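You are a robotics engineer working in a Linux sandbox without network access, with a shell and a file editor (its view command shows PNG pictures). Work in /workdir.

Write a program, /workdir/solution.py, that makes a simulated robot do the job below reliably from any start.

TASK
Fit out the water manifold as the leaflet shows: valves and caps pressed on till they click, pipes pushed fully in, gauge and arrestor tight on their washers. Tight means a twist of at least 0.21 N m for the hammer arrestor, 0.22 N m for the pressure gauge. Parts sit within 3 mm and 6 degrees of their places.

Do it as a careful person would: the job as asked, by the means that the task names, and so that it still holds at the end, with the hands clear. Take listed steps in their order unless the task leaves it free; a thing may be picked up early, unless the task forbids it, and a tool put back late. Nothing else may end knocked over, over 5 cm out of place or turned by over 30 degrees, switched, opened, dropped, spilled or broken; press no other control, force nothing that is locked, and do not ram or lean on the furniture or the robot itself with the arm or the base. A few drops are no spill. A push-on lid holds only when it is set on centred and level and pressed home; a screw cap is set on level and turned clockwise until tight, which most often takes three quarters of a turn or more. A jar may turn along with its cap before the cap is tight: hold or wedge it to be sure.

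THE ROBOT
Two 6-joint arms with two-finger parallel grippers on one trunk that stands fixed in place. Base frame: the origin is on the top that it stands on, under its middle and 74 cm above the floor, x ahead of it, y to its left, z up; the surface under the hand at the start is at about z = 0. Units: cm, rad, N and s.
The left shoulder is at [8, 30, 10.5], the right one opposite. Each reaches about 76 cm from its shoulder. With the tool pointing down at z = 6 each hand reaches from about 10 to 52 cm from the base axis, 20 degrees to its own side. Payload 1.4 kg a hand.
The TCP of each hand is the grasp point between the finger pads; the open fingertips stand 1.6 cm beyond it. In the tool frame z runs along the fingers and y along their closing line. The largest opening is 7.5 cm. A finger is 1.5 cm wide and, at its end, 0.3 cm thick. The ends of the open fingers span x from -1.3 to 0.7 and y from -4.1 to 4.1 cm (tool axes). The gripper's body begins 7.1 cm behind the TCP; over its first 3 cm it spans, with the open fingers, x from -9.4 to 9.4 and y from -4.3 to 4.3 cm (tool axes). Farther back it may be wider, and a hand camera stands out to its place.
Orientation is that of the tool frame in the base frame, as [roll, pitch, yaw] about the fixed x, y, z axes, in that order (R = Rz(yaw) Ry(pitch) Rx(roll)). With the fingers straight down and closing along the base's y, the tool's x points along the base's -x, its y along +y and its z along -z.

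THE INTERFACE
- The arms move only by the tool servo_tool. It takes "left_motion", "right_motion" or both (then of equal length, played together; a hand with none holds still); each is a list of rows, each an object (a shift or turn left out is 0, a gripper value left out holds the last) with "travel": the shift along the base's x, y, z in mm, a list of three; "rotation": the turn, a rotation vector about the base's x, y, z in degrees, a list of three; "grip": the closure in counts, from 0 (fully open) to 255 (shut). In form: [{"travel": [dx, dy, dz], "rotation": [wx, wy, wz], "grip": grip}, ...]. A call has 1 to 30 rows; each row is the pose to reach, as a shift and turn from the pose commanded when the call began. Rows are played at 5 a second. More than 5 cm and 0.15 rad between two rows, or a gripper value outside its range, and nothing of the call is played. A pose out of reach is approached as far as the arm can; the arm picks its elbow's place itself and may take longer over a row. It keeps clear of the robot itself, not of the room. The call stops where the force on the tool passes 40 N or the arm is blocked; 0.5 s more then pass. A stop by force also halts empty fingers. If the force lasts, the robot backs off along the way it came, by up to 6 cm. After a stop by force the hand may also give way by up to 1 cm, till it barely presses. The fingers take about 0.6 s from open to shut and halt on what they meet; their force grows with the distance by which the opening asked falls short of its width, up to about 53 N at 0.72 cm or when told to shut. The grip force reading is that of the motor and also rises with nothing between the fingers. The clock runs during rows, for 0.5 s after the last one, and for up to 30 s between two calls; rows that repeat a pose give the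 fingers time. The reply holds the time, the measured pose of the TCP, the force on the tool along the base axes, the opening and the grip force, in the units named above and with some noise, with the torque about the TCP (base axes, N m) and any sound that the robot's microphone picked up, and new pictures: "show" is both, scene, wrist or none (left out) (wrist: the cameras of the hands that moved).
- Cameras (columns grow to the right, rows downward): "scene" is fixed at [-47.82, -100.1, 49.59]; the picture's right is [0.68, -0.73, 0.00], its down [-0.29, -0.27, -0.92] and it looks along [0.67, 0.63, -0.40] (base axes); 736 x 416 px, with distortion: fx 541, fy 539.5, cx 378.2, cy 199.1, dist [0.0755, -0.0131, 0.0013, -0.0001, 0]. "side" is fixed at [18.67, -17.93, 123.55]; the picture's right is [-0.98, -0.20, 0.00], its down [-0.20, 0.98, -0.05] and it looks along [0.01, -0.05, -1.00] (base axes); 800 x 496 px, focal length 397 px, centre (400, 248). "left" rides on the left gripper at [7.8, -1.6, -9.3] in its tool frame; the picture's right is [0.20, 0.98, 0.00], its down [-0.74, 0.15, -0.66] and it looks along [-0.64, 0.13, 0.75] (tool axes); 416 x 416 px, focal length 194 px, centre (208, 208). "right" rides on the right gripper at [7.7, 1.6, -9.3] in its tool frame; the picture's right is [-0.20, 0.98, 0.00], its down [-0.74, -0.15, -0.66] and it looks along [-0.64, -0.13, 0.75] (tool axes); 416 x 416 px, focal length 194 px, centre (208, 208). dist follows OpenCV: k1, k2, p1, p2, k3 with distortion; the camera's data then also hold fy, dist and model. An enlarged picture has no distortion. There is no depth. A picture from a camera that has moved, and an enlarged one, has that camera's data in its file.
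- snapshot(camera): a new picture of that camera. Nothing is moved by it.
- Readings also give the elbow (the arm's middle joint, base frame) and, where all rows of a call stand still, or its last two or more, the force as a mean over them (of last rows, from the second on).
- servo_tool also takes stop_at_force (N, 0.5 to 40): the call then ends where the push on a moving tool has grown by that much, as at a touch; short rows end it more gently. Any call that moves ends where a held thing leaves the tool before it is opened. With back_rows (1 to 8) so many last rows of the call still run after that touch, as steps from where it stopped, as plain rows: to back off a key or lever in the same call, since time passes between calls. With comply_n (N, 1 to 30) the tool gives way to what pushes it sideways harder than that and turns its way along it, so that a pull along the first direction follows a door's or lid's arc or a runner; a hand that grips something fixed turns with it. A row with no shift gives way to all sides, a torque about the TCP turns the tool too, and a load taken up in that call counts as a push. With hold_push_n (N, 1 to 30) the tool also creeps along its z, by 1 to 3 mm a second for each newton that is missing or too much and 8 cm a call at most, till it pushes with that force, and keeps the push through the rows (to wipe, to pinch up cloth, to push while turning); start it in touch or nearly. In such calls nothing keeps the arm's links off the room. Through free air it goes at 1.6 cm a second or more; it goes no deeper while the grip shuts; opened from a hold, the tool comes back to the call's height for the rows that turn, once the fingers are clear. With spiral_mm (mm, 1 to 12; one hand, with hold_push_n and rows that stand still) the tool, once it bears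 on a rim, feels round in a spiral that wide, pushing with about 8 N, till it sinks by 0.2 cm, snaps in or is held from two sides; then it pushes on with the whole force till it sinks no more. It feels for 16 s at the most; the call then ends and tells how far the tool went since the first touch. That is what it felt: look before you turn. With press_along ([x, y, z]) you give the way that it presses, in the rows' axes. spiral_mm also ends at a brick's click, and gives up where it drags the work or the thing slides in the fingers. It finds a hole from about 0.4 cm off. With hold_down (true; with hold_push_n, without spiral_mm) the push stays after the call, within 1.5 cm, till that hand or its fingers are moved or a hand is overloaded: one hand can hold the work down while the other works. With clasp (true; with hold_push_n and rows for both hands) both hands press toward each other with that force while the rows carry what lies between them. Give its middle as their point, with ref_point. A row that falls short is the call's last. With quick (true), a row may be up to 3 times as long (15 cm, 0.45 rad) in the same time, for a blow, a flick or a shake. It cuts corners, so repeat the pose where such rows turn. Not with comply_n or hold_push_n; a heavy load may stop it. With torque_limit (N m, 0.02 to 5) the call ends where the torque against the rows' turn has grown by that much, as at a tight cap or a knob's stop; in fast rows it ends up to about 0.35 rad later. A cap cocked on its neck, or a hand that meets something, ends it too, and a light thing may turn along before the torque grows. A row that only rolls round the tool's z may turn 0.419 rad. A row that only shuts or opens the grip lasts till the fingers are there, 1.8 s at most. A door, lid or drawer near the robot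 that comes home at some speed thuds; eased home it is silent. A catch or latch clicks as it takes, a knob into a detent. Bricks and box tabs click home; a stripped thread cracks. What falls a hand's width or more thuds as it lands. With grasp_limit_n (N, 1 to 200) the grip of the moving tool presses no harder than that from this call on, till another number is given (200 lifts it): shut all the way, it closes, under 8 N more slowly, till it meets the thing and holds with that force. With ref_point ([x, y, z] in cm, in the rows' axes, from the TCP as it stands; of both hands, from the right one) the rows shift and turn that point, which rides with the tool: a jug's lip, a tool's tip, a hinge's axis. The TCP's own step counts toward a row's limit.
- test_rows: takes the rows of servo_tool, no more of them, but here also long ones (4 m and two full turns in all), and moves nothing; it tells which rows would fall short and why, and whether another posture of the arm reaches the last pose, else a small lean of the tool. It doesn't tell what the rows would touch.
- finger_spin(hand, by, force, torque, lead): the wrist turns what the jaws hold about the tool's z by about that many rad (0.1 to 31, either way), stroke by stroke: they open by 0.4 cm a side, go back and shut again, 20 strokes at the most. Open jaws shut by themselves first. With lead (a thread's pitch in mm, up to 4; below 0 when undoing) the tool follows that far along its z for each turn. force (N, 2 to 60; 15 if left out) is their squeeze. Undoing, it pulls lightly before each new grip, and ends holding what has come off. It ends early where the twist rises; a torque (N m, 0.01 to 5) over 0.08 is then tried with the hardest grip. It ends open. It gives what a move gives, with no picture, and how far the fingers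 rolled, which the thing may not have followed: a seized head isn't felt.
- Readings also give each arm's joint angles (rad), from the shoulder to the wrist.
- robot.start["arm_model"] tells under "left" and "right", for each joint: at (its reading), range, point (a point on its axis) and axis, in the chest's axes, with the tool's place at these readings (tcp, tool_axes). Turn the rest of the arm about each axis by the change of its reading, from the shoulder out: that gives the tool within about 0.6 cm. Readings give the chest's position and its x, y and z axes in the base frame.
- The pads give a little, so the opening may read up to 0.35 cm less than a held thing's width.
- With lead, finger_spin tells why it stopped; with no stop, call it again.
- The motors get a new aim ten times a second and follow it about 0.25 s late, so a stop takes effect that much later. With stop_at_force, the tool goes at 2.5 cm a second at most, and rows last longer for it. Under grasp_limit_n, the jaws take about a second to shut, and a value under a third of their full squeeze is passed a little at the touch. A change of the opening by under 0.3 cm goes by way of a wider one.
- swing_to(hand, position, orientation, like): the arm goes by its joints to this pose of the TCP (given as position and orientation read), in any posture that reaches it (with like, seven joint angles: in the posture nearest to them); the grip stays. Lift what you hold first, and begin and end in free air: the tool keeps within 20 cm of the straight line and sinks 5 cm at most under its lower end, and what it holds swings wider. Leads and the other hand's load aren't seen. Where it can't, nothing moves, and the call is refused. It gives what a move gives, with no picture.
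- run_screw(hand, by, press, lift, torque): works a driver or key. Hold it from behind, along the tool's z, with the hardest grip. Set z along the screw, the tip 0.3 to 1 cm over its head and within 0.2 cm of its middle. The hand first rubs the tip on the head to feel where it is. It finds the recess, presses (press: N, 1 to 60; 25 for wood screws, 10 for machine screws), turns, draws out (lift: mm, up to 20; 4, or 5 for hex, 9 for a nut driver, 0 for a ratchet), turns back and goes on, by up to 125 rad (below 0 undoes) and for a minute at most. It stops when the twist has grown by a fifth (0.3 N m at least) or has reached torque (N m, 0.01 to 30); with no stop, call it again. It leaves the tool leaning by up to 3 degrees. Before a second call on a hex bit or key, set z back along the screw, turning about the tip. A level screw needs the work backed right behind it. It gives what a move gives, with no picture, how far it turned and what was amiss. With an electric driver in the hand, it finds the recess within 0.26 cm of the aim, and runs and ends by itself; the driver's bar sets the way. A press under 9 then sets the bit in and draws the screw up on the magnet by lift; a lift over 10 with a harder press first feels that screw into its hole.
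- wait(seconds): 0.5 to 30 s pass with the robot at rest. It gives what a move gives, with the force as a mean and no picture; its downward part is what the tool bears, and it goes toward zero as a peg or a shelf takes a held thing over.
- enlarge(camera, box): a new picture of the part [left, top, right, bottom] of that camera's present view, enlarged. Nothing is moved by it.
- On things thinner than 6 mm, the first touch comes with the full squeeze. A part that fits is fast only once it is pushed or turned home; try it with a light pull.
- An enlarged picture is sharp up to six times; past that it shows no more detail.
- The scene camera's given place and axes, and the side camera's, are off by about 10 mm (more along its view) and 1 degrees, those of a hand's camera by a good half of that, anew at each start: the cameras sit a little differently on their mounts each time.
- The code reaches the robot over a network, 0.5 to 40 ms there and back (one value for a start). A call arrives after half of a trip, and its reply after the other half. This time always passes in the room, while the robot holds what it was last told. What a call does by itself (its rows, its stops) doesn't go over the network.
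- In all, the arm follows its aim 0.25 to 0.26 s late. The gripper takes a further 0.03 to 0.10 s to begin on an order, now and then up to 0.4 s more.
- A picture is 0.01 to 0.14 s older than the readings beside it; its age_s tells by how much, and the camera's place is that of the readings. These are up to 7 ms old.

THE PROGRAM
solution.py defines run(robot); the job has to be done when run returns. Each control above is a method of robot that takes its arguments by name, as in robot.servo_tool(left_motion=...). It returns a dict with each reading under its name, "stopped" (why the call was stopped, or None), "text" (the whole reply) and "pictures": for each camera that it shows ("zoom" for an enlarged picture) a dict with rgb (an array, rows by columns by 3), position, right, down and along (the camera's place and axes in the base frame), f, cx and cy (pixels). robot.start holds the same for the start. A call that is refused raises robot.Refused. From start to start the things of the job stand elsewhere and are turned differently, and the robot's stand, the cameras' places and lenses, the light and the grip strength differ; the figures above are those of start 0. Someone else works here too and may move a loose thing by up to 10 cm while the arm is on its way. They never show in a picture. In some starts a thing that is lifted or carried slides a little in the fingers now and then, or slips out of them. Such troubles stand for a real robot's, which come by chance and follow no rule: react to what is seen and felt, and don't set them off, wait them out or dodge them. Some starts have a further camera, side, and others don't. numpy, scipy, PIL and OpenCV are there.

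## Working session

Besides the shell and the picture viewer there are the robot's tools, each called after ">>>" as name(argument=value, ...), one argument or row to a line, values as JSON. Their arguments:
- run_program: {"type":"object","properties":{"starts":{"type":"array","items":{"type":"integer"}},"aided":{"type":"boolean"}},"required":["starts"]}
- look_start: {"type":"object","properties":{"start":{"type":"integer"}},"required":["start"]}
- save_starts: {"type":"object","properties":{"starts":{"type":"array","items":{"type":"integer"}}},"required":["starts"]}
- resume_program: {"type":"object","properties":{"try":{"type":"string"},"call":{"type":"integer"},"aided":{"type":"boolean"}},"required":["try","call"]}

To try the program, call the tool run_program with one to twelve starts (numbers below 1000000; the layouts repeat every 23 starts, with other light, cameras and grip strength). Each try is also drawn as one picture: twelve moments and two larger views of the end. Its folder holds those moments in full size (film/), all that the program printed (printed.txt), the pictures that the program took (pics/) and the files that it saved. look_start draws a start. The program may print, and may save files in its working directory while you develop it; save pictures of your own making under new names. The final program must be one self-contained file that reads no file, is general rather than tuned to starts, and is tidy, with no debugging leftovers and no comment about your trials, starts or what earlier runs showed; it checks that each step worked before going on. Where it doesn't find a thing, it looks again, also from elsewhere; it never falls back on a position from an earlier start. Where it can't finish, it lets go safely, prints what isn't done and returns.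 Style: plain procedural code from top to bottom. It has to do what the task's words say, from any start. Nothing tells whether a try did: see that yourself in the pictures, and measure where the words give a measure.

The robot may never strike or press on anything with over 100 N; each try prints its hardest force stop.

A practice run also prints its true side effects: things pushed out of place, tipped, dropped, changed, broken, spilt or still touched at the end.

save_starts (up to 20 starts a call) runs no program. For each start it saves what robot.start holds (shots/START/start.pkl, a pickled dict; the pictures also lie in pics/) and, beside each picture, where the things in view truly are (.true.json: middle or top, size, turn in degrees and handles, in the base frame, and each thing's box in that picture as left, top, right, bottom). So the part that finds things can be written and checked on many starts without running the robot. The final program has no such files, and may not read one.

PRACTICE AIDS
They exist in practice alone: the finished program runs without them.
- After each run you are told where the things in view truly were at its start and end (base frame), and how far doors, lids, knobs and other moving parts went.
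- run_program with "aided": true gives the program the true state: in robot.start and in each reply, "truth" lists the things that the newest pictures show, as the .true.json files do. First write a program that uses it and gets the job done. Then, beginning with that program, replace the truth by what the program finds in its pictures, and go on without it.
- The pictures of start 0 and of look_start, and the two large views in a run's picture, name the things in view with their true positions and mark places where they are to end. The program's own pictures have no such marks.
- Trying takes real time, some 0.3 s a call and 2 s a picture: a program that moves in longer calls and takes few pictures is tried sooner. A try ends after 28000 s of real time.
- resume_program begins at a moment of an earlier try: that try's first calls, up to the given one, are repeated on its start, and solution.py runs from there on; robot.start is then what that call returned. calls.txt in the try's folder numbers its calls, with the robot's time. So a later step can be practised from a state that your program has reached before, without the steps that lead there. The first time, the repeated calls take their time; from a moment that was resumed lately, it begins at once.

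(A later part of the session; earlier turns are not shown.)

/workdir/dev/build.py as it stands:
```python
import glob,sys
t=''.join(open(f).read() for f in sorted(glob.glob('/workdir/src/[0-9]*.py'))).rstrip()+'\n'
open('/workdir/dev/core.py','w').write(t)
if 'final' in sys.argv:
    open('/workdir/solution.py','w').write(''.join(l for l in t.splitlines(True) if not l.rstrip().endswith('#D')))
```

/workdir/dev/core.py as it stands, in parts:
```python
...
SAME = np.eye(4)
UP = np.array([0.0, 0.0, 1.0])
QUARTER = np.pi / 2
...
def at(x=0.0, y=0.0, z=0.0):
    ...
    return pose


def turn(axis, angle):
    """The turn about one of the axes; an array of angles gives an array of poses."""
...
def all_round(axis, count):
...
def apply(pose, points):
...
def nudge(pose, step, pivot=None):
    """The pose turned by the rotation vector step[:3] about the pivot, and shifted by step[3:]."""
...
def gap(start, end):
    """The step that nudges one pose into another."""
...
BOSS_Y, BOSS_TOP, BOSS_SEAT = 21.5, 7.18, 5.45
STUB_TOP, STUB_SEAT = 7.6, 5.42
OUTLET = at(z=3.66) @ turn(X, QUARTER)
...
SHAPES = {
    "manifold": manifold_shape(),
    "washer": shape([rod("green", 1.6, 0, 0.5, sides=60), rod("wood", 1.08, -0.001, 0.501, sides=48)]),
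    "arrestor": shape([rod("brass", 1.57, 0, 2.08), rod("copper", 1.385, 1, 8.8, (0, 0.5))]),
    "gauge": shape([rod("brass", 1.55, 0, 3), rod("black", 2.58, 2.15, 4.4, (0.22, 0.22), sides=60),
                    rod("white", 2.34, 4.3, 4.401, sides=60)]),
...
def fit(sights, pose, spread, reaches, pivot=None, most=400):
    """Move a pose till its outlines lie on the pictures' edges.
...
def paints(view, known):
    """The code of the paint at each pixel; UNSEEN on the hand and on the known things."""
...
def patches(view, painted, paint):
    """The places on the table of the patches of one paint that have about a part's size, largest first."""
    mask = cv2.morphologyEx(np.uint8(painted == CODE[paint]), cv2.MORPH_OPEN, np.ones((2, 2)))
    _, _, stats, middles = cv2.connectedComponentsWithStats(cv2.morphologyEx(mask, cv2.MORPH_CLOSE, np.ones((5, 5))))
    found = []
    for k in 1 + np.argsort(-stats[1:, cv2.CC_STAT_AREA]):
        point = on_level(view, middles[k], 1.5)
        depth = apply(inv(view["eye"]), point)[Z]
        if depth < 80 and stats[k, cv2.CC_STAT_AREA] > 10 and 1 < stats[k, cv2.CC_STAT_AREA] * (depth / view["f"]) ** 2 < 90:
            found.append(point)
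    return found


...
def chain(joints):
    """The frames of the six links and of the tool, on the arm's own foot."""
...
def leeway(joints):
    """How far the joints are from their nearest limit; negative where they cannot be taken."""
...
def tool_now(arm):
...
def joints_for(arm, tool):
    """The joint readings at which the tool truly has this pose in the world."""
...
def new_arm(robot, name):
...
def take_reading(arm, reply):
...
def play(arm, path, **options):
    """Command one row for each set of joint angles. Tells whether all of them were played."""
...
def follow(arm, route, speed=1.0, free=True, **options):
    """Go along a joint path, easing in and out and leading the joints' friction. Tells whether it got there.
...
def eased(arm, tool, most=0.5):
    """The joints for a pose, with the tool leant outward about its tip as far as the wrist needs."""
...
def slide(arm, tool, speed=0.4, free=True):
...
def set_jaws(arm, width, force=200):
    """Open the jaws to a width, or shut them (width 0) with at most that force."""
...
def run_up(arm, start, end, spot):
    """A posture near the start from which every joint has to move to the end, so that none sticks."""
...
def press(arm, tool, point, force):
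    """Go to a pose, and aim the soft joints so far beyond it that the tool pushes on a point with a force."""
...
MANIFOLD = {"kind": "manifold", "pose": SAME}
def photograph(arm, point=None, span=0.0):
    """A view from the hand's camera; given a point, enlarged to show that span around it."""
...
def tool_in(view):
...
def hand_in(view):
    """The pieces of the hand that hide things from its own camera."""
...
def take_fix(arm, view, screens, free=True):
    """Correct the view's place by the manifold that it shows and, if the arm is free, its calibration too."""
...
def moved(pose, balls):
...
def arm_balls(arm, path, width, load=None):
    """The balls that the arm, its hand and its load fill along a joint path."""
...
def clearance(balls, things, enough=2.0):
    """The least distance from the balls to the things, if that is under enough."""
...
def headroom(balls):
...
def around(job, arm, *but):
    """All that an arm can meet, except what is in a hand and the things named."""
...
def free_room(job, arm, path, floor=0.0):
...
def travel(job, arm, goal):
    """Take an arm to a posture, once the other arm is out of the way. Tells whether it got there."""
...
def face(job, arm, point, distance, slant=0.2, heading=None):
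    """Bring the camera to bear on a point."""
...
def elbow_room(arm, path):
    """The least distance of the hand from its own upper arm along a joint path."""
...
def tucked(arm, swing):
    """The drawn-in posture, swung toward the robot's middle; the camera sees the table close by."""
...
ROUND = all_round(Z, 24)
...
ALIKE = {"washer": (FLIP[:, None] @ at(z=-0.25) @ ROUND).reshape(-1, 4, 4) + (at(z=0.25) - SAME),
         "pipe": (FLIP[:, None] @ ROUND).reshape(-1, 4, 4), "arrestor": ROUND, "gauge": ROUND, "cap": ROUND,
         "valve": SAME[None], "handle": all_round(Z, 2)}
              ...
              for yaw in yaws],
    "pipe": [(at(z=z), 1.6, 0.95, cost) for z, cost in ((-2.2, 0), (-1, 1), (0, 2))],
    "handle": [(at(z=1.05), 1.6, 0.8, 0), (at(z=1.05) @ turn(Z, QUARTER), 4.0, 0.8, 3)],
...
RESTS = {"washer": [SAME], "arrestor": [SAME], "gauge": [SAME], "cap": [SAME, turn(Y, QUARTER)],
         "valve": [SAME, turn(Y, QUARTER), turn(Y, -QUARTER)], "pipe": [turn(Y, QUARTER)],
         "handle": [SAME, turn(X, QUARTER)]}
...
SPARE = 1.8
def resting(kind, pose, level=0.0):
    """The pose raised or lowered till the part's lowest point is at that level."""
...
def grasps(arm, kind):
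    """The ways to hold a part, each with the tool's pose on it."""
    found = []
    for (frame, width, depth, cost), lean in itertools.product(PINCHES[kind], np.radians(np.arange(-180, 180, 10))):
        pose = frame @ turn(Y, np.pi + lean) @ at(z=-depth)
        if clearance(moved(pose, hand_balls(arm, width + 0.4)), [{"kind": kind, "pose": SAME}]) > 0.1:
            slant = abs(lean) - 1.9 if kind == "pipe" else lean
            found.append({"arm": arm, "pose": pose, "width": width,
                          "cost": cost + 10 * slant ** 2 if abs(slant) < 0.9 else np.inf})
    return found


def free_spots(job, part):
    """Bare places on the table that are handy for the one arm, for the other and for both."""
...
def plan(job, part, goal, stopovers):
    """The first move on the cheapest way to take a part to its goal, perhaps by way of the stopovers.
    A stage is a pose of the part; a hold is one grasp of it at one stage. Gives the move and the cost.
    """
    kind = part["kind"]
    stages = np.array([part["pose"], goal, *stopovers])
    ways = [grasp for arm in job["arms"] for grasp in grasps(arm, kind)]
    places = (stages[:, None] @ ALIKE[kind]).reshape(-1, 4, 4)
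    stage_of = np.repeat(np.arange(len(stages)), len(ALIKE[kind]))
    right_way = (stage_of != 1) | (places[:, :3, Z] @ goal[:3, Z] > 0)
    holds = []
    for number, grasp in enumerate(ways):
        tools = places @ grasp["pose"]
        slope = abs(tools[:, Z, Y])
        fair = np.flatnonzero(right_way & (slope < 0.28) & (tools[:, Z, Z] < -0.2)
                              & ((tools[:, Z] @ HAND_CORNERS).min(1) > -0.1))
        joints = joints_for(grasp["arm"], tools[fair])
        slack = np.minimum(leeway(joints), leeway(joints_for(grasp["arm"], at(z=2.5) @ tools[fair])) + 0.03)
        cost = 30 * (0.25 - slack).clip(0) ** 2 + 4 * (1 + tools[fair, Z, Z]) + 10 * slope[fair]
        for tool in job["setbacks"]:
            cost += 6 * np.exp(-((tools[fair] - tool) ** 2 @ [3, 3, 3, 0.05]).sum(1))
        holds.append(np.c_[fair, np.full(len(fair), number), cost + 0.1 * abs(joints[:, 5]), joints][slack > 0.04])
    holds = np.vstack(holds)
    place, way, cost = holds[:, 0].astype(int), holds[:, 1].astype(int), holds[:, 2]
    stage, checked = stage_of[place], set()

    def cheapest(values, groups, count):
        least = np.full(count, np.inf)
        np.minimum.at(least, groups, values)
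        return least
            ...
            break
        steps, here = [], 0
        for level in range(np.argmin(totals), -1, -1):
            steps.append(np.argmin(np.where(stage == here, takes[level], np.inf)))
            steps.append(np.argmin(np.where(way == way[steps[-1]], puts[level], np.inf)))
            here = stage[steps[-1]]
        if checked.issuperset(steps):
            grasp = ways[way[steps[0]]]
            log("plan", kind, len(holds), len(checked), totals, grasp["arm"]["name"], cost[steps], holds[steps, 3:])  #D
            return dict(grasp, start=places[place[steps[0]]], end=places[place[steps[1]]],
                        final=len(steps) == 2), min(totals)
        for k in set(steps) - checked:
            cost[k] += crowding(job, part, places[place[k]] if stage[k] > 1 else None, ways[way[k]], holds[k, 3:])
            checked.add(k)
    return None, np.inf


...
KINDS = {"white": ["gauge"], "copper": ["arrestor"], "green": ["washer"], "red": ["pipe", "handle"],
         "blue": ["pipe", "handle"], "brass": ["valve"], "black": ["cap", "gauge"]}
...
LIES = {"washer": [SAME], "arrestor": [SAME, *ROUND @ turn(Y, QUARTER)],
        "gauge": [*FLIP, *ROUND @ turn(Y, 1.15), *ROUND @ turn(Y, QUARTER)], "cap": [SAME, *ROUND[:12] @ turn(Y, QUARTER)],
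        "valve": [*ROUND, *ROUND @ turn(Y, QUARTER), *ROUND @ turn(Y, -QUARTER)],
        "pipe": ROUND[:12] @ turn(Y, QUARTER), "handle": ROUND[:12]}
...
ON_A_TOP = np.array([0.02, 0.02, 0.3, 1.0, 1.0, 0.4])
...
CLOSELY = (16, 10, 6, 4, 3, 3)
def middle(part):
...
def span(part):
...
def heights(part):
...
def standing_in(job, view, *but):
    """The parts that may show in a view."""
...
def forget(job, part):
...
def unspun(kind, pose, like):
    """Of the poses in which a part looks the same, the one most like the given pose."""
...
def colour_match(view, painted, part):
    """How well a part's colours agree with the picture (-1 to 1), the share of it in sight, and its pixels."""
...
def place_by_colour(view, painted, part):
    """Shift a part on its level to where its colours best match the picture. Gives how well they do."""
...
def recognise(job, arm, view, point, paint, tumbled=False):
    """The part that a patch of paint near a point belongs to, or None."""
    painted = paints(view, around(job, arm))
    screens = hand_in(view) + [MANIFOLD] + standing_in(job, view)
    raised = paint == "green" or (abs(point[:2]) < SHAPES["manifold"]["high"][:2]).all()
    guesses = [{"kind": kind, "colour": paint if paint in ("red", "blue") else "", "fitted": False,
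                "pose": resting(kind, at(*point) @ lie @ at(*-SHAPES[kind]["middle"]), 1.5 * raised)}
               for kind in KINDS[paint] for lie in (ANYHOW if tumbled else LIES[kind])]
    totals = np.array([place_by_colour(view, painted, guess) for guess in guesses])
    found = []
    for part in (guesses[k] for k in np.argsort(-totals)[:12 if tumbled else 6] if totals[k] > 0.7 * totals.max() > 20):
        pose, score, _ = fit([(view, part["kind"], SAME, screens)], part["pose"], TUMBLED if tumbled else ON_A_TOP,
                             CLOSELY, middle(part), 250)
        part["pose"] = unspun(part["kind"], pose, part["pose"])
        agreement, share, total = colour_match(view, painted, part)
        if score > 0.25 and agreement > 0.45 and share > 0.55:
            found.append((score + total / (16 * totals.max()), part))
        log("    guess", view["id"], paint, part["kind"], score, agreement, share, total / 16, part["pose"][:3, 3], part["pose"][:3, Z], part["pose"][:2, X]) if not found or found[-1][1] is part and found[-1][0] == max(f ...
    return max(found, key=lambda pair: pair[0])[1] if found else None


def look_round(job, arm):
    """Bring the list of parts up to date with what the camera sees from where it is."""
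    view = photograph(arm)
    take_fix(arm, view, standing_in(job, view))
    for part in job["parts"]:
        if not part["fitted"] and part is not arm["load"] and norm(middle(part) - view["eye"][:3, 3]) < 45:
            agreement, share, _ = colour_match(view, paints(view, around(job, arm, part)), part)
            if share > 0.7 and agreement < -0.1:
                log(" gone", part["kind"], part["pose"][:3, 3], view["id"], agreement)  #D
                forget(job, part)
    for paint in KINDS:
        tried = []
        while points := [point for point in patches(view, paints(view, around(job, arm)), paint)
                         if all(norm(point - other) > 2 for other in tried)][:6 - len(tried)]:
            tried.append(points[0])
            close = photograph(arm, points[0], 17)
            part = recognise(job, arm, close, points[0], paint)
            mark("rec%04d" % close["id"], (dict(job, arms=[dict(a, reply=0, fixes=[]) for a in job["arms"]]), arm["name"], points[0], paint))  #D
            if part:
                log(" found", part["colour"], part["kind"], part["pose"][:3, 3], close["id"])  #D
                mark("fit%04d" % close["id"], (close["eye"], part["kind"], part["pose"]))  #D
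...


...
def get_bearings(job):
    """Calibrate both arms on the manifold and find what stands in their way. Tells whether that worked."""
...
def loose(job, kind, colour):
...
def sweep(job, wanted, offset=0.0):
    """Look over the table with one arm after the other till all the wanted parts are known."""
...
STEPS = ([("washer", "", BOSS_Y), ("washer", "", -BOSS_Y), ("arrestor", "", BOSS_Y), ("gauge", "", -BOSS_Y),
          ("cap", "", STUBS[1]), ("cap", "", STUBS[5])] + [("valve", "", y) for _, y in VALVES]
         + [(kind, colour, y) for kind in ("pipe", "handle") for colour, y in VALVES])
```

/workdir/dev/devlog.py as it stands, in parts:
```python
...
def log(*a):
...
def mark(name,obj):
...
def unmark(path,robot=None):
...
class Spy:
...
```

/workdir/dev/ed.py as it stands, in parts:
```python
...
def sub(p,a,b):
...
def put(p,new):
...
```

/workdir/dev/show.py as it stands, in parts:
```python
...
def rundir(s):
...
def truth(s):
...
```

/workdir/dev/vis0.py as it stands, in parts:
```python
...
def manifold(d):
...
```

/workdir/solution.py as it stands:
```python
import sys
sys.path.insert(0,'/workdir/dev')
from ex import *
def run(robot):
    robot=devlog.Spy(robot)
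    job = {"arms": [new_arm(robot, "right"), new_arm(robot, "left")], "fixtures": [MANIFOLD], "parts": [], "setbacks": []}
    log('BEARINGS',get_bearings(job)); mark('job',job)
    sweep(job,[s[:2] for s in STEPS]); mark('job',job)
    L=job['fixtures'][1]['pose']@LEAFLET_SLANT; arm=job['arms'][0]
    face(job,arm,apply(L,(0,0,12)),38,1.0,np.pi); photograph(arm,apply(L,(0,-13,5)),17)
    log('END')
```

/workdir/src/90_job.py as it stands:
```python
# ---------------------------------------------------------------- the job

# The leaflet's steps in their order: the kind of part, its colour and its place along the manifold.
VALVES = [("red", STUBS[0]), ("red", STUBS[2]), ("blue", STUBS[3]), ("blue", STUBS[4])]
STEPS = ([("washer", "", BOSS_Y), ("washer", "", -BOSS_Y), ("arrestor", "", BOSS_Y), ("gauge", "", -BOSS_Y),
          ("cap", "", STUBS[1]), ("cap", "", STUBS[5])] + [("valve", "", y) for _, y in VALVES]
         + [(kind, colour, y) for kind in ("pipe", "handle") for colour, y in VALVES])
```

```bash
cd /workdir; cat > src/78_handle.py <<'E'
# ---------------------------------------------------------------- picking up and setting down

IN_HAND = np.array([0.03, 0.15, 0.06, 0.35, 0.06, 0.35])


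def check_place(job, arm, part, spread=ON_A_TOP):
    """Look closely at a part and correct its pose. Tells whether it is there."""
    view = photograph(arm, middle(part), span(part))
    painted = paints(view, around(job, arm, part))
    sights = [(view, part["kind"], SAME, hand_in(view) + [MANIFOLD] + standing_in(job, view, part))]
    shifted = dict(part)
    place_by_colour(view, painted, shifted)
    pose, score, _ = max((fit(sights, guess["pose"], spread, CLOSELY, middle(guess)) for guess in (part, shifted)),
                         key=lambda found: found[1])
    pose = unspun(part["kind"], pose, part["pose"])
    agreement = colour_match(view, painted, dict(part, pose=pose))[0]
    log(" check_place", part["kind"], view["id"], score, agreement, gap(part["pose"], pose) * ([57.3] * 3 + [1] * 3), pose[:3, 3])  #D
    mark("fit%04d" % view["id"], (view["eye"], part["kind"], pose))  #D
    if score < 0.22 or agreement < 0:
        return False
    part["pose"] = pose
    return True


def holding(arm):
    return arm["load"] is not None and arm["width"] > 0.25


def check_hold(arm):
    """Measure how the part sits between the fingers, where it may have slid. Tells whether it is there."""
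    if not holding(arm):
        return False
    part = arm["load"]
    part["pose"] = tool_now(arm) @ part["held"]
    view = dict(photograph(arm, middle(part), span(part)), eye=arm["camera"])
    sights = [(view, part["kind"], SAME, hand_in(view))]
    fits = [fit(sights, part["held"], IN_HAND, CLOSELY, np.zeros(3))]
    if fits[0][1] < 0.42:
        fits += [fit(sights, at(x, 0, z) @ turn(Y, swing) @ part["held"], IN_HAND, CLOSELY, np.zeros(3), 250)
                 for x, z, swing in itertools.product((-0.5, 0, 0.5), (-0.4, 0.6), (-0.3, 0, 0.3))]
    held, score, _ = max(fits, key=lambda found: found[1] + 0.03 * (found is fits[0]))
    held = unspun(part["kind"], held, part["held"])
    log(" check_hold", part["kind"], view["id"], fits[0][1], score, gap(part["held"], held) * ([57.3] * 3 + [1] * 3), held[:3, 3], arm["width"])  #D
    mark("fit%04d" % view["id"], (view["eye"], part["kind"], held))  #D
    if score < 0.2:
        return False
    part["held"], part["pose"] = held, tool_now(arm) @ held
    return True


def close_in(job, arm, part, grasp):
    """Lower the open fingers round a part till the picture shows it well between them."""
    over, lead = tool_now(arm)[Z, 3], np.zeros(3)
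    for attempt in range(5):
        if not slide(arm, at(*lead) @ part["pose"] @ grasp, 0.3, False) or not check_place(job, arm, part):
            return False
        miss = gap(part["pose"] @ grasp, tool_now(arm))[3:]
        log(" close_in", miss @ tool_now(arm)[:3, :3], arm["force"])  #D
        if (abs(miss @ tool_now(arm)[:3, :3]) < np.array([0.22, 0.3, 0.18]) * (1 + attempt / 4)).all():
            return True
        lead = (lead - 0.7 * miss).clip(-0.5, 0.5)
        if norm(miss) > 0.8:
            slide(arm, at(z=over - tool_now(arm)[Z, 3]) @ tool_now(arm))
            lead = np.zeros(3)
    return False


def pick_up(job, part, move):
    """Take a part from where it lies. Tells whether it is in the hand afterwards."""
    arm, grasp = move["arm"], move["pose"]
    part["pose"], tool = move["start"], move["start"] @ grasp
    above = at(z=heights(part).max() + 3.2 - tool[Z, 3])
    if not travel(job, arm, eased(arm, above @ tool)):
        job["setbacks"].append(tool)
        return False
    set_jaws(arm, 7.5)
    look_round(job, arm, part)
    if not check_place(job, arm, part):
        forget(job, part)
        look_round(job, arm)
        return False
    joints = joints_for(arm, part["pose"] @ grasp)
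    if (norm(gap(tool, part["pose"] @ grasp) * [4, 4, 4, 1, 1, 1]) > 1.5 or leeway(joints) < -0.03
            or crowding(job, part, None, move, joints, 0.4) == np.inf):
        job["setbacks"].append(tool)
        return False
    set_jaws(arm, move["width"] + SPARE)
    if not close_in(job, arm, part, grasp):
        slide(arm, above @ tool_now(arm))
        job["setbacks"].append(tool)
        return False
    held = inv(tool_now(arm)) @ part["pose"]
    set_jaws(arm, 0)
    part["held"], arm["load"] = at(y=-(held @ grasp)[Y, 3]) @ held, part
    if abs(arm["width"] + 0.15 - move["width"]) < 0.5 and slide(arm, at(z=3.5) @ tool_now(arm)) and check_hold(arm):
        return True
    job["setbacks"].append(tool)
    if holding(arm):
        slide(arm, tool, 0.3, False)
    let_go(arm)
    return False


def let_go(arm):
    """Take the strain off the arm, open the fingers and lift them clear of the part."""
    part = arm["load"]
    part["pose"], arm["load"] = tool_now(arm) @ part["held"], None
    play(arm, [arm["joints"]] * 2)
    set_jaws(arm, arm["width"] + SPARE)
    slide(arm, at(z=heights(part).max() + 3.2 - tool_now(arm)[Z, 3]) @ tool_now(arm))


def set_down(job, arm, place):
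    """Stand the held part on the table. Tells whether the hand got there."""
    part = arm["load"]
    if not (travel(job, arm, eased(arm, at(z=3) @ place @ inv(part["held"]))) and check_hold(arm)):
        return False
    slide(arm, at(z=0.3) @ place @ inv(part["held"]), 0.25, False)
    press(arm, at(z=-0.15) @ place @ inv(part["held"]), tool_now(arm)[:3, 3], -1.5 * UP)
    let_go(arm)
    part["pose"] = place
    return True


def put_aside(job, arm):
    """Get rid of a part that cannot be fitted as it is held, as gently as the room allows."""
    part = arm["load"]
    kind = part["kind"]
    if holding(arm):
        lies = sorted(LIES[kind], key=lambda lie: -((lie @ ALIKE[kind])[:, Z, :3] @ part["pose"][Z, :3]).max())
        lie = max(lies[0] @ ALIKE[kind], key=lambda pose: pose[Z, :3] @ part["pose"][Z, :3])
        places = np.array([resting(kind, spot @ yaw @ lie) for spot in free_spots(job, part) for yaw in ROUND])
        joints = joints_for(arm, at(z=1) @ places @ inv(part["held"]))
        handy = (k for k in np.argsort(-leeway(joints)) if leeway(joints[k]) > 0 and free_room(job, arm, joints[k]) > 0.7)
        if any(set_down(job, arm, places[k]) for k in itertools.islice(handy, 2)):
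            return
    if holding(arm):
        spot = min(free_spots(job, part), key=lambda spot: abs(norm(gap(arm["stand"], spot)[3:]) - 30))
        tools = spot @ at(z=10) @ ROUND @ turn(Y, np.pi)
        joints = joints_for(arm, tools)
        travel(job, arm, joints[np.argmax(leeway(joints))])
        part["pose"] = tool_now(arm) @ part["held"]
        slide(arm, at(z=0.3 - min(heights(part).min(), tool_now(arm)[Z, 3] - 1.6)) @ tool_now(arm), 0.25, False)
    let_go(arm)


E
cat > src/80_mount.py <<'E'
# ---------------------------------------------------------------- fitting a part

# For each kind: its seat on the manifold or on a valve, how deep it goes on, and the push that takes (N).
FITS = {"washer": (at(z=BOSS_SEAT), 1.73, 1.0), "arrestor": (at(z=6.6), 0.58, 3.0), "gauge": (at(z=6.6), 0.58, 3.0),
        "cap": (at(z=STUB_SEAT), 2.18, 16.0), "valve": (at(z=STUB_SEAT) @ turn(Z, -QUARTER), 2.18, 16.0),
        "pipe": (OUTLET @ at(z=5.9), 2.4, 8.0), "handle": (at(z=5.62), 1.16, 10.0)}
CLICKING, THREADED = ("cap", "valve"), ("arrestor", "gauge")
TIGHT_LEVEL, THREAD_DROP, TIGHT_TWIST = 5.9, 0.18 / (2 * np.pi), 0.5


def tip_of(part):
    return np.array([0.0, 0.0, SHAPES[part["kind"]]["low"][Z]])


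def sight_up(job, arm, goal, free=False):
    """Look at the held part and its place together.

    Gives the goal as the arm reckons places, and where the part's tip is from there; None without the part.
    """
    if not check_hold(arm):
        return None, None
    part = arm["load"]
    tip = apply(part["pose"], tip_of(part))
    view = photograph(arm, tip, 22)
    take_fix(arm, view, standing_in(job, view), free)
    aim = at(*apply(tool_now(arm) @ inv(tool_in(view)), tip) - tip) @ goal
    off = apply(inv(aim) @ tool_now(arm) @ part["held"], tip_of(part)) - tip_of(part)
    log(" SIGHT", part["kind"], off, np.degrees(gap(aim, tool_now(arm) @ part["held"])[:3]), "drift", aim[:3, 3] - goal[:3, 3], arm["force"])  #D
    return aim, off


def enter(job, arm, goal):
    """Start the held part onto its place. Gives the goal as the arm reckons it, or None if it would not go."""
    part = arm["load"]
    depth, lead = FITS[part["kind"]][1], np.zeros(2)
    if not travel(job, arm, eased(arm, at(z=1.8) @ goal @ at(z=depth + 0.7) @ inv(part["held"]))):
        return None
    aim, off = sight_up(job, arm, goal, True)
    for _ in range(8):
        if aim is None:
            break
        back, rim, inside = (aim @ at(*lead, depth + out) @ inv(part["held"]) for out in (0.7, 0.3, -0.9))
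        if leeway(joints_for(arm, np.array([rim, inside]))).min() < -0.04:
            break
        drawn_back = eased(arm, at(*goal[:3, Z] * max(depth + 0.5 - off[Z], 0)) @ tool_now(arm))
        follow(arm, [drawn_back, run_up(arm, at(z=1) @ back, rim, apply(part["held"], tip_of(part)))], 0.4)
        if not follow(arm, [eased(arm, rim), eased(arm, inside)], 0.15, False):
            break
        aim, off = sight_up(job, arm, goal)
        if aim is not None:
            if off[Z] < depth - 0.35 and norm(off[:2]) < 0.3:
                return aim
            lead = (lead - 0.6 * off[:2]).clip(-0.4, 0.4)
    slide(arm, at(z=1) @ at(*2 * goal[:3, Z]) @ tool_now(arm))
    return None


def push_home(job, arm, goal, aim):
    """Press the started part on till it is seen at its full depth and, where it should, has clicked."""
    part = arm["load"]
    for effort in (1.0, 1.3, 1.6, 1.9):
        press(arm, aim @ inv(part["held"]), apply(aim, tip_of(part)), -effort * FITS[part["kind"]][2] * goal[:3, Z])
        play(arm, [(arm["aim"] + arm["joints"]) / 2, arm["joints"]])
        aim, off = sight_up(job, arm, goal)
        if aim is None:
            return False
        if "snap" in arm["heard"] if part["kind"] in CLICKING else off[Z] < (0.8 if part["kind"] == "washer" else 0.2):
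            return True
    return False


def screw_down(job, arm, aim):
    """Turn the held part clockwise, stroke by stroke, till the wrist feels that it is tight."""
    part = arm["load"]
    grasp, arm["load"] = inv(aim) @ tool_now(arm), None
    angles = np.arange(40, -41, -1) * 0.1
    things = around(job, arm, part)
    free = [leeway(joints) > 0.03 and clearance(arm_balls(arm, joints, 7.5), things) > 0.2 and elbow_room(arm, joints) > 0
            for joints in joints_for(arm, aim @ turn(Z, angles) @ grasp)]
    first, last = 40 - np.cumprod(free[39::-1]).sum(), 40 + np.cumprod(free[41:]).sum()
    arm["load"], start, turned, opening = part, 40, 0.0, arm["width"] + 2.6
    for _ in range(45):
        tools = aim @ at(z=max(TIGHT_LEVEL - aim[Z, 3], -turned * THREAD_DROP)) @ turn(Z, angles) @ grasp
        through = follow(arm, joints_for(arm, at(z=-0.25) @ tools[start:last + 1]), 1.0, False, torque_limit=0.3)
        here = first + np.argmin(norm(joints_for(arm, tools[first:last + 1]) - arm["joints"], axis=1))
        turned += angles[start] - angles[here]
        log(" stroke", first, start, here, last, turned, through, arm["twist"], arm["force"], arm["width"], tool_now(arm)[Z, 3])  #D
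        for _ in range(0 if through and abs(arm["twist"]) < 0.3 else 5):
            pivot = inv(chain(arm["aim"])[-1])
            reply = arm["robot"].servo_tool(**{arm["name"] + "_motion": [{"rotation": [0, 0, -4 * (abs(arm["twist"]) < TIGHT_TWIST)]}] * 3})
            take_reading(arm, reply)
            arm["doubt"][:, 0, 0] = 0.05 ** 2
            log("  twist", arm["twist"], arm["joints"])  #D
            if abs(arm["twist"]) >= TIGHT_TWIST:
                break
        tight = abs(arm["twist"]) >= TIGHT_TWIST
        if not holding(arm):
            return False
        set_jaws(arm, opening)
        if arm["doubt"][0, 0, 0] > 0.02 ** 2:
            arm["aim"] = arm["joints"]
        if tight:
            return True
        follow(arm, joints_for(arm, tools[first:here + 1][::-1]))
        set_jaws(arm, 0)
        start = first
    return False


def in_place(job, arm, part, goal):
    """Look at a part that has been let go. Tells whether it sits at its goal."""
    view = photograph(arm, apply(goal, SHAPES[part["kind"]]["middle"]), 20)
    part["pose"] = goal
    take_fix(arm, view, standing_in(job, view))
    sights = [(view, part["kind"], SAME, hand_in(view) + [MANIFOLD] + standing_in(job, view, part))]
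    spread = np.r_[0.02 + 0.1 * abs(goal[:3, Z]), 0.05 + 0.5 * abs(goal[:3, Z])]
    pose, score, _ = max((fit(sights, goal @ at(z=out), spread, CLOSELY) for out in (0, 0.6, 1.2, 1.8)),
                         key=lambda found: found[1])
    pose = unspun(part["kind"], pose, goal)
    agreement = colour_match(view, paints(view, []), part)[0]
    log(" IN PLACE", part["kind"], view["id"], score, agreement, gap(goal, pose) * ([57.3] * 3 + [1] * 3))  #D
    mark("fit%04d" % view["id"], (view["eye"], part["kind"], pose))  #D
    if part["kind"] == "valve" and score > 0.3:
        part["pose"] = nudge(goal, gap(goal, pose) * [0, 0, 1, 0, 0, 0])
    return agreement > 0.1


def mount(job, arm, goal):
    """Fit the held part at its goal and let go of it. Tells whether it is seen to sit there."""
    part, arm["heard"] = arm["load"], ""
    aim = enter(job, arm, goal)
    if aim is None:
        job["setbacks"].append(goal @ inv(part["held"]))
        return False
    done = push_home(job, arm, goal, aim)
    if part["kind"] in THREADED:
        done = holding(arm) and screw_down(job, arm, aim)
        goal = at(z=TIGHT_LEVEL - goal[Z, 3]) @ goal
    let_go(arm)
    return done and in_place(job, arm, part, goal)


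E
cat >> src/90_job.py <<'E'
def search(job, kind, colour, count, near):
    """Look for a missing part from several sides of where it was last known, then all over the table."""
    arm = min(job["arms"], key=lambda each: norm(each["stand"][:3, 3] - near))
    for heading in (0.0, np.pi, QUARTER, -QUARTER):
        if len(loose(job, kind, colour)) < count and face(job, arm, near * [1, 1, 0], 27, 0.35, heading):
            look_round(job, arm)
            if len(loose(job, kind, colour)) < count:
                look_round(job, arm, tumbled=kind)
    sweep(job, [(kind, colour)] * count, 0.2)


def do_step(job, number):
    """Fit one part, taking it up anew as often as it gets away. Tells whether it sits in its place."""
    kind, colour, y = STEPS[number]
    goal = at(y=y) @ FITS[kind][0]
    for valve in job["parts"]:
        if valve["fitted"] and valve["kind"] == "valve" and abs(valve["pose"][Y, 3] - y) < 1:
            goal = valve["pose"] @ FITS[kind][0]
    for _ in range(14):
        log("STEP", number, kind, colour, y)  #D
        mark("job", (job, number))  #D
        part, move = next_move(job, loose(job, kind, colour), goal)
        if move is None:
            job["parts"] = [part for part in job["parts"] if part["fitted"] or (part["kind"], part["colour"]) != (kind, colour)]
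            for offset in (0.0, 0.3):
                sweep(job, [step[:2] for step in STEPS[number:] if step[:2] == (kind, colour)], offset)
            part, move = next_move(job, loose(job, kind, colour), goal)
        if move is None:
            return False
        arm, count = move["arm"], len(loose(job, kind, colour))
        if pick_up(job, part, move):
            if move["final"]:
                part["fitted"] = mount(job, arm, move["end"])
            elif not set_down(job, arm, move["end"]):
                job["setbacks"].append(move["end"] @ move["pose"])
            if part["fitted"]:
                return True
            if arm["load"]:
                put_aside(job, arm)
        if not check_place(job, arm, part):
            forget(job, part)
            search(job, kind, colour, count, middle(part))
    return False


def run(robot):
    job = {"arms": [new_arm(robot, "right"), new_arm(robot, "left")], "fixtures": [MANIFOLD], "parts": [], "setbacks": []}
    done = 0
    if get_bearings(job):
        sweep(job, [step[:2] for step in STEPS])
        while done < len(STEPS) and do_step(job, done):
            done += 1
        travel(job, job["arms"][0], tucked(job["arms"][0], -1.2))
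    for kind, colour, y in STEPS[done:]:
        print(f"Not done: the {colour} {kind} at {y:+.1f} cm along the manifold.".replace("  ", " "))
E
python - <<'E'
import sys; sys.path.insert(0,'dev')
from ed import *
sub(80,'''            pivot = inv(chain(arm["aim"])[-1])\n''','')
sub(65,'((-2.2, 0), (-1, 1), (0, 2))','((2.2, 0), (1, 1), (0, 2))')
sub(65,'abs(lean) - 1.9','abs(lean) - 1.3')
put(65,'''
def crowding(job, part, place, grasp, joints, slack=0.0):
    """What it costs that the open hand, coming down to this grasp, passes close to other things."""
    arm = grasp["arm"]
    balls = arm_balls(arm, joints, grasp["width"] + SPARE)
    if headroom(balls) < -0.05 - 2 * slack or elbow_room(arm, joints) < -slack:
        return np.inf
    balls = np.vstack([balls, moved(at(z=2), balls), moved(at(z=5), balls)])
    if place is not None:
        balls = np.vstack([balls, moved(place, np.c_[SHAPES[part["kind"]]["edges"][:60, :3], np.full(60, 0.5)])])
    rooms = np.array([clearance(balls, [thing], 1.0) for thing in around(job, arm, part)])
    return np.inf if rooms.min() < -0.1 - slack else 8 * ((1 - rooms) ** 2).sum() + 100 * (0.1 - rooms).clip(0).sum()


def next_move(job, parts, goal):
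    """Which of these parts to take, and how: straight to the goal or, if that is awkward, to a better place first."""
    choices = [(None, None, np.inf)]
    for part in parts:
        part["pose"] = resting(part["kind"], part["pose"], max(heights(part).min(), 0))
        choices.append((part, *plan(job, part, goal, [])))
    for part in parts if min(choice[2] for choice in choices) > 16 else []:
        kind = part["kind"]
        stopovers = [resting(kind, spot @ yaw @ rest) for spot in free_spots(job, part) for rest in RESTS[kind]
                     for yaw in all_round(Z, 1 if len(ALIKE[kind]) > 2 and rest[Z, Z] > 0.9 else 8)]
        choices.append((part, *plan(job, part, goal, stopovers)))
    return min(choices, key=lambda choice: choice[2])[:2]
''')
sub(65,'''        slack = np.minimum(leeway(joints), leeway(joints_for(grasp["arm"], at(z=2.5) @ tools[fair])) + 0.03)
''','''        backed = joints_for(grasp["arm"], backs[fair] @ tools[fair])
        slack = np.minimum(leeway(joints), leeway(backed) + 0.03)
''')
sub(65,'''    holds = []
''','''    backs = np.where(stage_of[:, None, None] == 1, at(*(FITS[kind][1] + 0.7) * goal[:3, Z]), at(z=2.5))
    holds = []
''')
sub(65,'''        for tool in job["setbacks"]:''','''        if kind in THREADED:
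            cost += (stage_of[fair] == 1) * 40 / (0.1 + ((stage_of[fair] == 1) & (slack > 0.04)).sum())
        for tool in job["setbacks"]:''')
sub(65,'abs(joints[:, 5]), joints][slack','abs(joints[:, 5]), joints, backed][slack')
sub(65,'''ways[way[k]], holds[k, 3:])''','''ways[way[k]],
                                holds[k, 3:].reshape(2, 6)[:1 + (stage[k] == 1)])''')
sub(65,'holds[steps, 3:])','holds[steps, 3:9].ravel())')
sub(68,'def look_round(job, arm):','def look_round(job, arm, target=None, tumbled=None):')
sub(68,'''part is not arm["load"] and norm''','''part is not target and norm''')
sub(68,'''    for paint in KINDS:
''','''    for paint in (paint for paint, kinds in KINDS.items() if tumbled in kinds or not tumbled):
''')
sub(68,'''points[0], paint)
''','''points[0], paint, tumbled)
''')
sub(68,'if all(norm(point - other) > 2 for other in tried)]','if norm(point - view["eye"][:3, 3]) < (35 if target or tumbled else 75)\n                         and all(norm(point - other) > 2 for other in tried)]')
sub(35,'if depth < 80 and stats','if stats')
sub(68,'score > 0.25 and agreement > 0.45','score > 0.28 and agreement > 0.35')
E
cat > dev/main.py <<'E'
import os; os.environ['OPENBLAS_NUM_THREADS']='1'
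import core,devlog,pickle,glob,shutil
from core import *
def final(robot):
    P=[]
    for cam,box in (('side',None),('scene',None)):
        try: P.append(robot.snapshot(camera=cam)['pictures'][cam])
        except Exception: pass
    job=devlog.unmark(sorted(glob.glob('marks/*_job.pkl'))[-1])[0]; a=job['arms'][0]; B=a['foot']@inv(nudge(a['stand'],a['trim'][:6]))
    for cam,p in zip(('side','scene')[-len(P):],list(P)):
        for y in (-12,12):
            d=apply(B,(-2,y,8))-p['position']; z=d@p['along']; u,v=p['cx']+p['f']*(d@p['right'])/z,p['cy']+p['f']*(d@p['down'])/z; h=15*p['f']/z
            try: P.append(robot.enlarge(camera=cam,box=[int(u-h),int(v-h),int(u+h),int(v+h)])['pictures']['zoom'])
            except Exception: pass
    pickle.dump(P,open('out.pkl','wb'))
def whole(robot):
    shutil.copy('/workdir/dev/core.py','core_used.py')
    robot=devlog.Spy(robot); core.run(robot); log('END'); final(robot)
def part(robot,path,last=18):
    robot=devlog.Spy(robot); job,n=devlog.unmark(sorted(glob.glob('/workdir/runs/'+path))[-1],robot)
    while n<last and do_step(job,n): n+=1
    travel(job, job["arms"][0], tucked(job["arms"][0], -1.2)); log('END',n); final(robot)
E
cat > dev/whole.py <<'E'
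import sys
sys.path.insert(0,'/workdir/dev')
import main
def run(robot): main.whole(robot)
E
cp dev/whole.py solution.py; python dev/build.py; cat > dev/chk.py <<'E'
import sys; sys.path.insert(0,'/workdir/dev')
from show import *
import time
def firstjob(d):
    F=sorted(glob.glob(d+'/marks/*_job.pkl')); j=devlog.unmark(F[0])
    return j[0] if isinstance(j,tuple) else devlog.unmark(F[-1])
if __name__=='__main__':
  for a in sys.argv[1:]:
    d=rundir(a); s=int(d.split('start')[-1]); job=firstjob(d); o=[]
    for p in truth(s)[1]:
        c=[q for q in job['parts'] if q['kind']==p['kind']]
        q=min(c,key=lambda q:norm(middle(q)-middle(p))) if c else None
        g=gap(p['pose'],unspun(p['kind'],q['pose'],p['pose'])) if c else np.ones(6)
        if norm(g[3:])>.6 or norm(g[:3])>.12: o.append((p['kind'],g))
    print(a,len(job['parts']),o)
E
python dev/chk.py 16 20; python - <<'E'
import sys; sys.path.insert(0,'/workdir/dev')
from chk import *
for s in (20,16):
    job=firstjob(rundir(s))
    for kind,colour,y in STEPS:
        goal=at(y=y)@(FITS['valve'][0] if colour else SAME)@FITS[kind][0]; t=time.time()
        part,m=next_move(job,loose(job,kind,colour),goal)
        print(s,kind,y,round(time.time()-t,1),m and (m['arm']['name'],m['final'],round(m['cost'],1)))
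        part=part or loose(job,kind,colour)[0]; part.update(pose=goal,fitted=True)
E
```

```text
16 18 [('pipe', array([ 0.  , -0.01, -0.01,  0.4 ,  0.18, -0.44])), ('washer', array([ 0.02,  0.  ,  0.  ,  0.26, -0.35, -0.47])), ('valve', array([-0.01,  0.01, -2.5 ,  0.31, -0.18, -0.1 ]))]
20 18 [('pipe', array([ 0.  , -0.02, -0.  ,  0.25,  0.11, -0.54])), ('pipe', array([ 0.  , -0.01, -0.01,  0.29,  0.02, -0.58])), ('washer', array([ 0.02,  0.  , -0.  ,  0.09, -0.45, -0.42])), ('washer', array([ 0.02,  0.  ,  0.  ,  0.04, -0.52, -0.33]))]
20 washer 21.5 1.0 ('left', True, np.float64(7.6))
20 washer -21.5 0.4 ('right', True, np.float64(0.0))
20 arrestor 21.5 0.3 ('left', True, np.float64(0.0))
20 gauge -21.5 0.3 ('left', True, np.float64(4.9))
20 cap 9.3 0.5 ('left', True, np.float64(0.0))
20 cap -14.7 0.3 ('right', True, np.float64(0.0))
20 valve 14.7 2.6 ('right', True, np.float64(1.2))
20 valve 3.9 1.9 ('right', True, np.float64(0.3))
20 valve -3.9 1.3 ('right', True, np.float64(0.3))
20 valve -9.3 1.7 ('right', False, np.float64(2.0))
20 pipe 14.7 0.8 ('left', True, np.float64(0.1))
20 pipe 3.9 0.4 ('left', True, np.float64(0.1))
20 pipe -3.9 1.2 ('left', True, np.float64(0.1))
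20 pipe -9.3 2.4 ('left', True, np.float64(0.1))
20 handle 14.7 0.5 ('left', True, np.float64(0.0))
20 handle 3.9 0.2 ('left', True, np.float64(0.3))
20 handle -3.9 0.6 ('left', True, np.float64(0.3))
20 handle -9.3 1.3 ('left', False, np.float64(1.2))
16 washer 21.5 0.7 ('right', True, np.float64(2.7))
16 washer -21.5 0.4 ('right', True, np.float64(7.6))
16 arrestor 21.5 0.3 ('right', True, np.float64(0.0))
16 gauge -21.5 0.3 ('right', True, np.float64(2.7))
16 cap 9.3 0.5 ('right', True, np.float64(0.3))
16 cap -14.7 0.3 ('right', True, np.float64(4.9))
16 valve 14.7 2.6 ('right', True, np.float64(2.0))
16 valve 3.9 5.0 ('right', False, np.float64(0.3))
16 valve -3.9 3.3 None
16 valve -9.3 1.6 None
16 pipe 14.7 0.8 ('right', True, np.float64(0.1))
16 pipe 3.9 0.4 ('right', True, np.float64(0.7))
16 pipe -3.9 1.1 ('right', True, np.float64(1.7))
16 pipe -9.3 2.7 ('left', False, np.float64(0.7))
16 handle 14.7 0.5 ('right', True, np.float64(2.7))
16 handle 3.9 0.2 ('right', True, np.float64(5.7))
16 handle -3.9 0.5 ('right', True, np.float64(0.3))
16 handle -9.3 0.9 ('left', False, np.float64(3.3))
```

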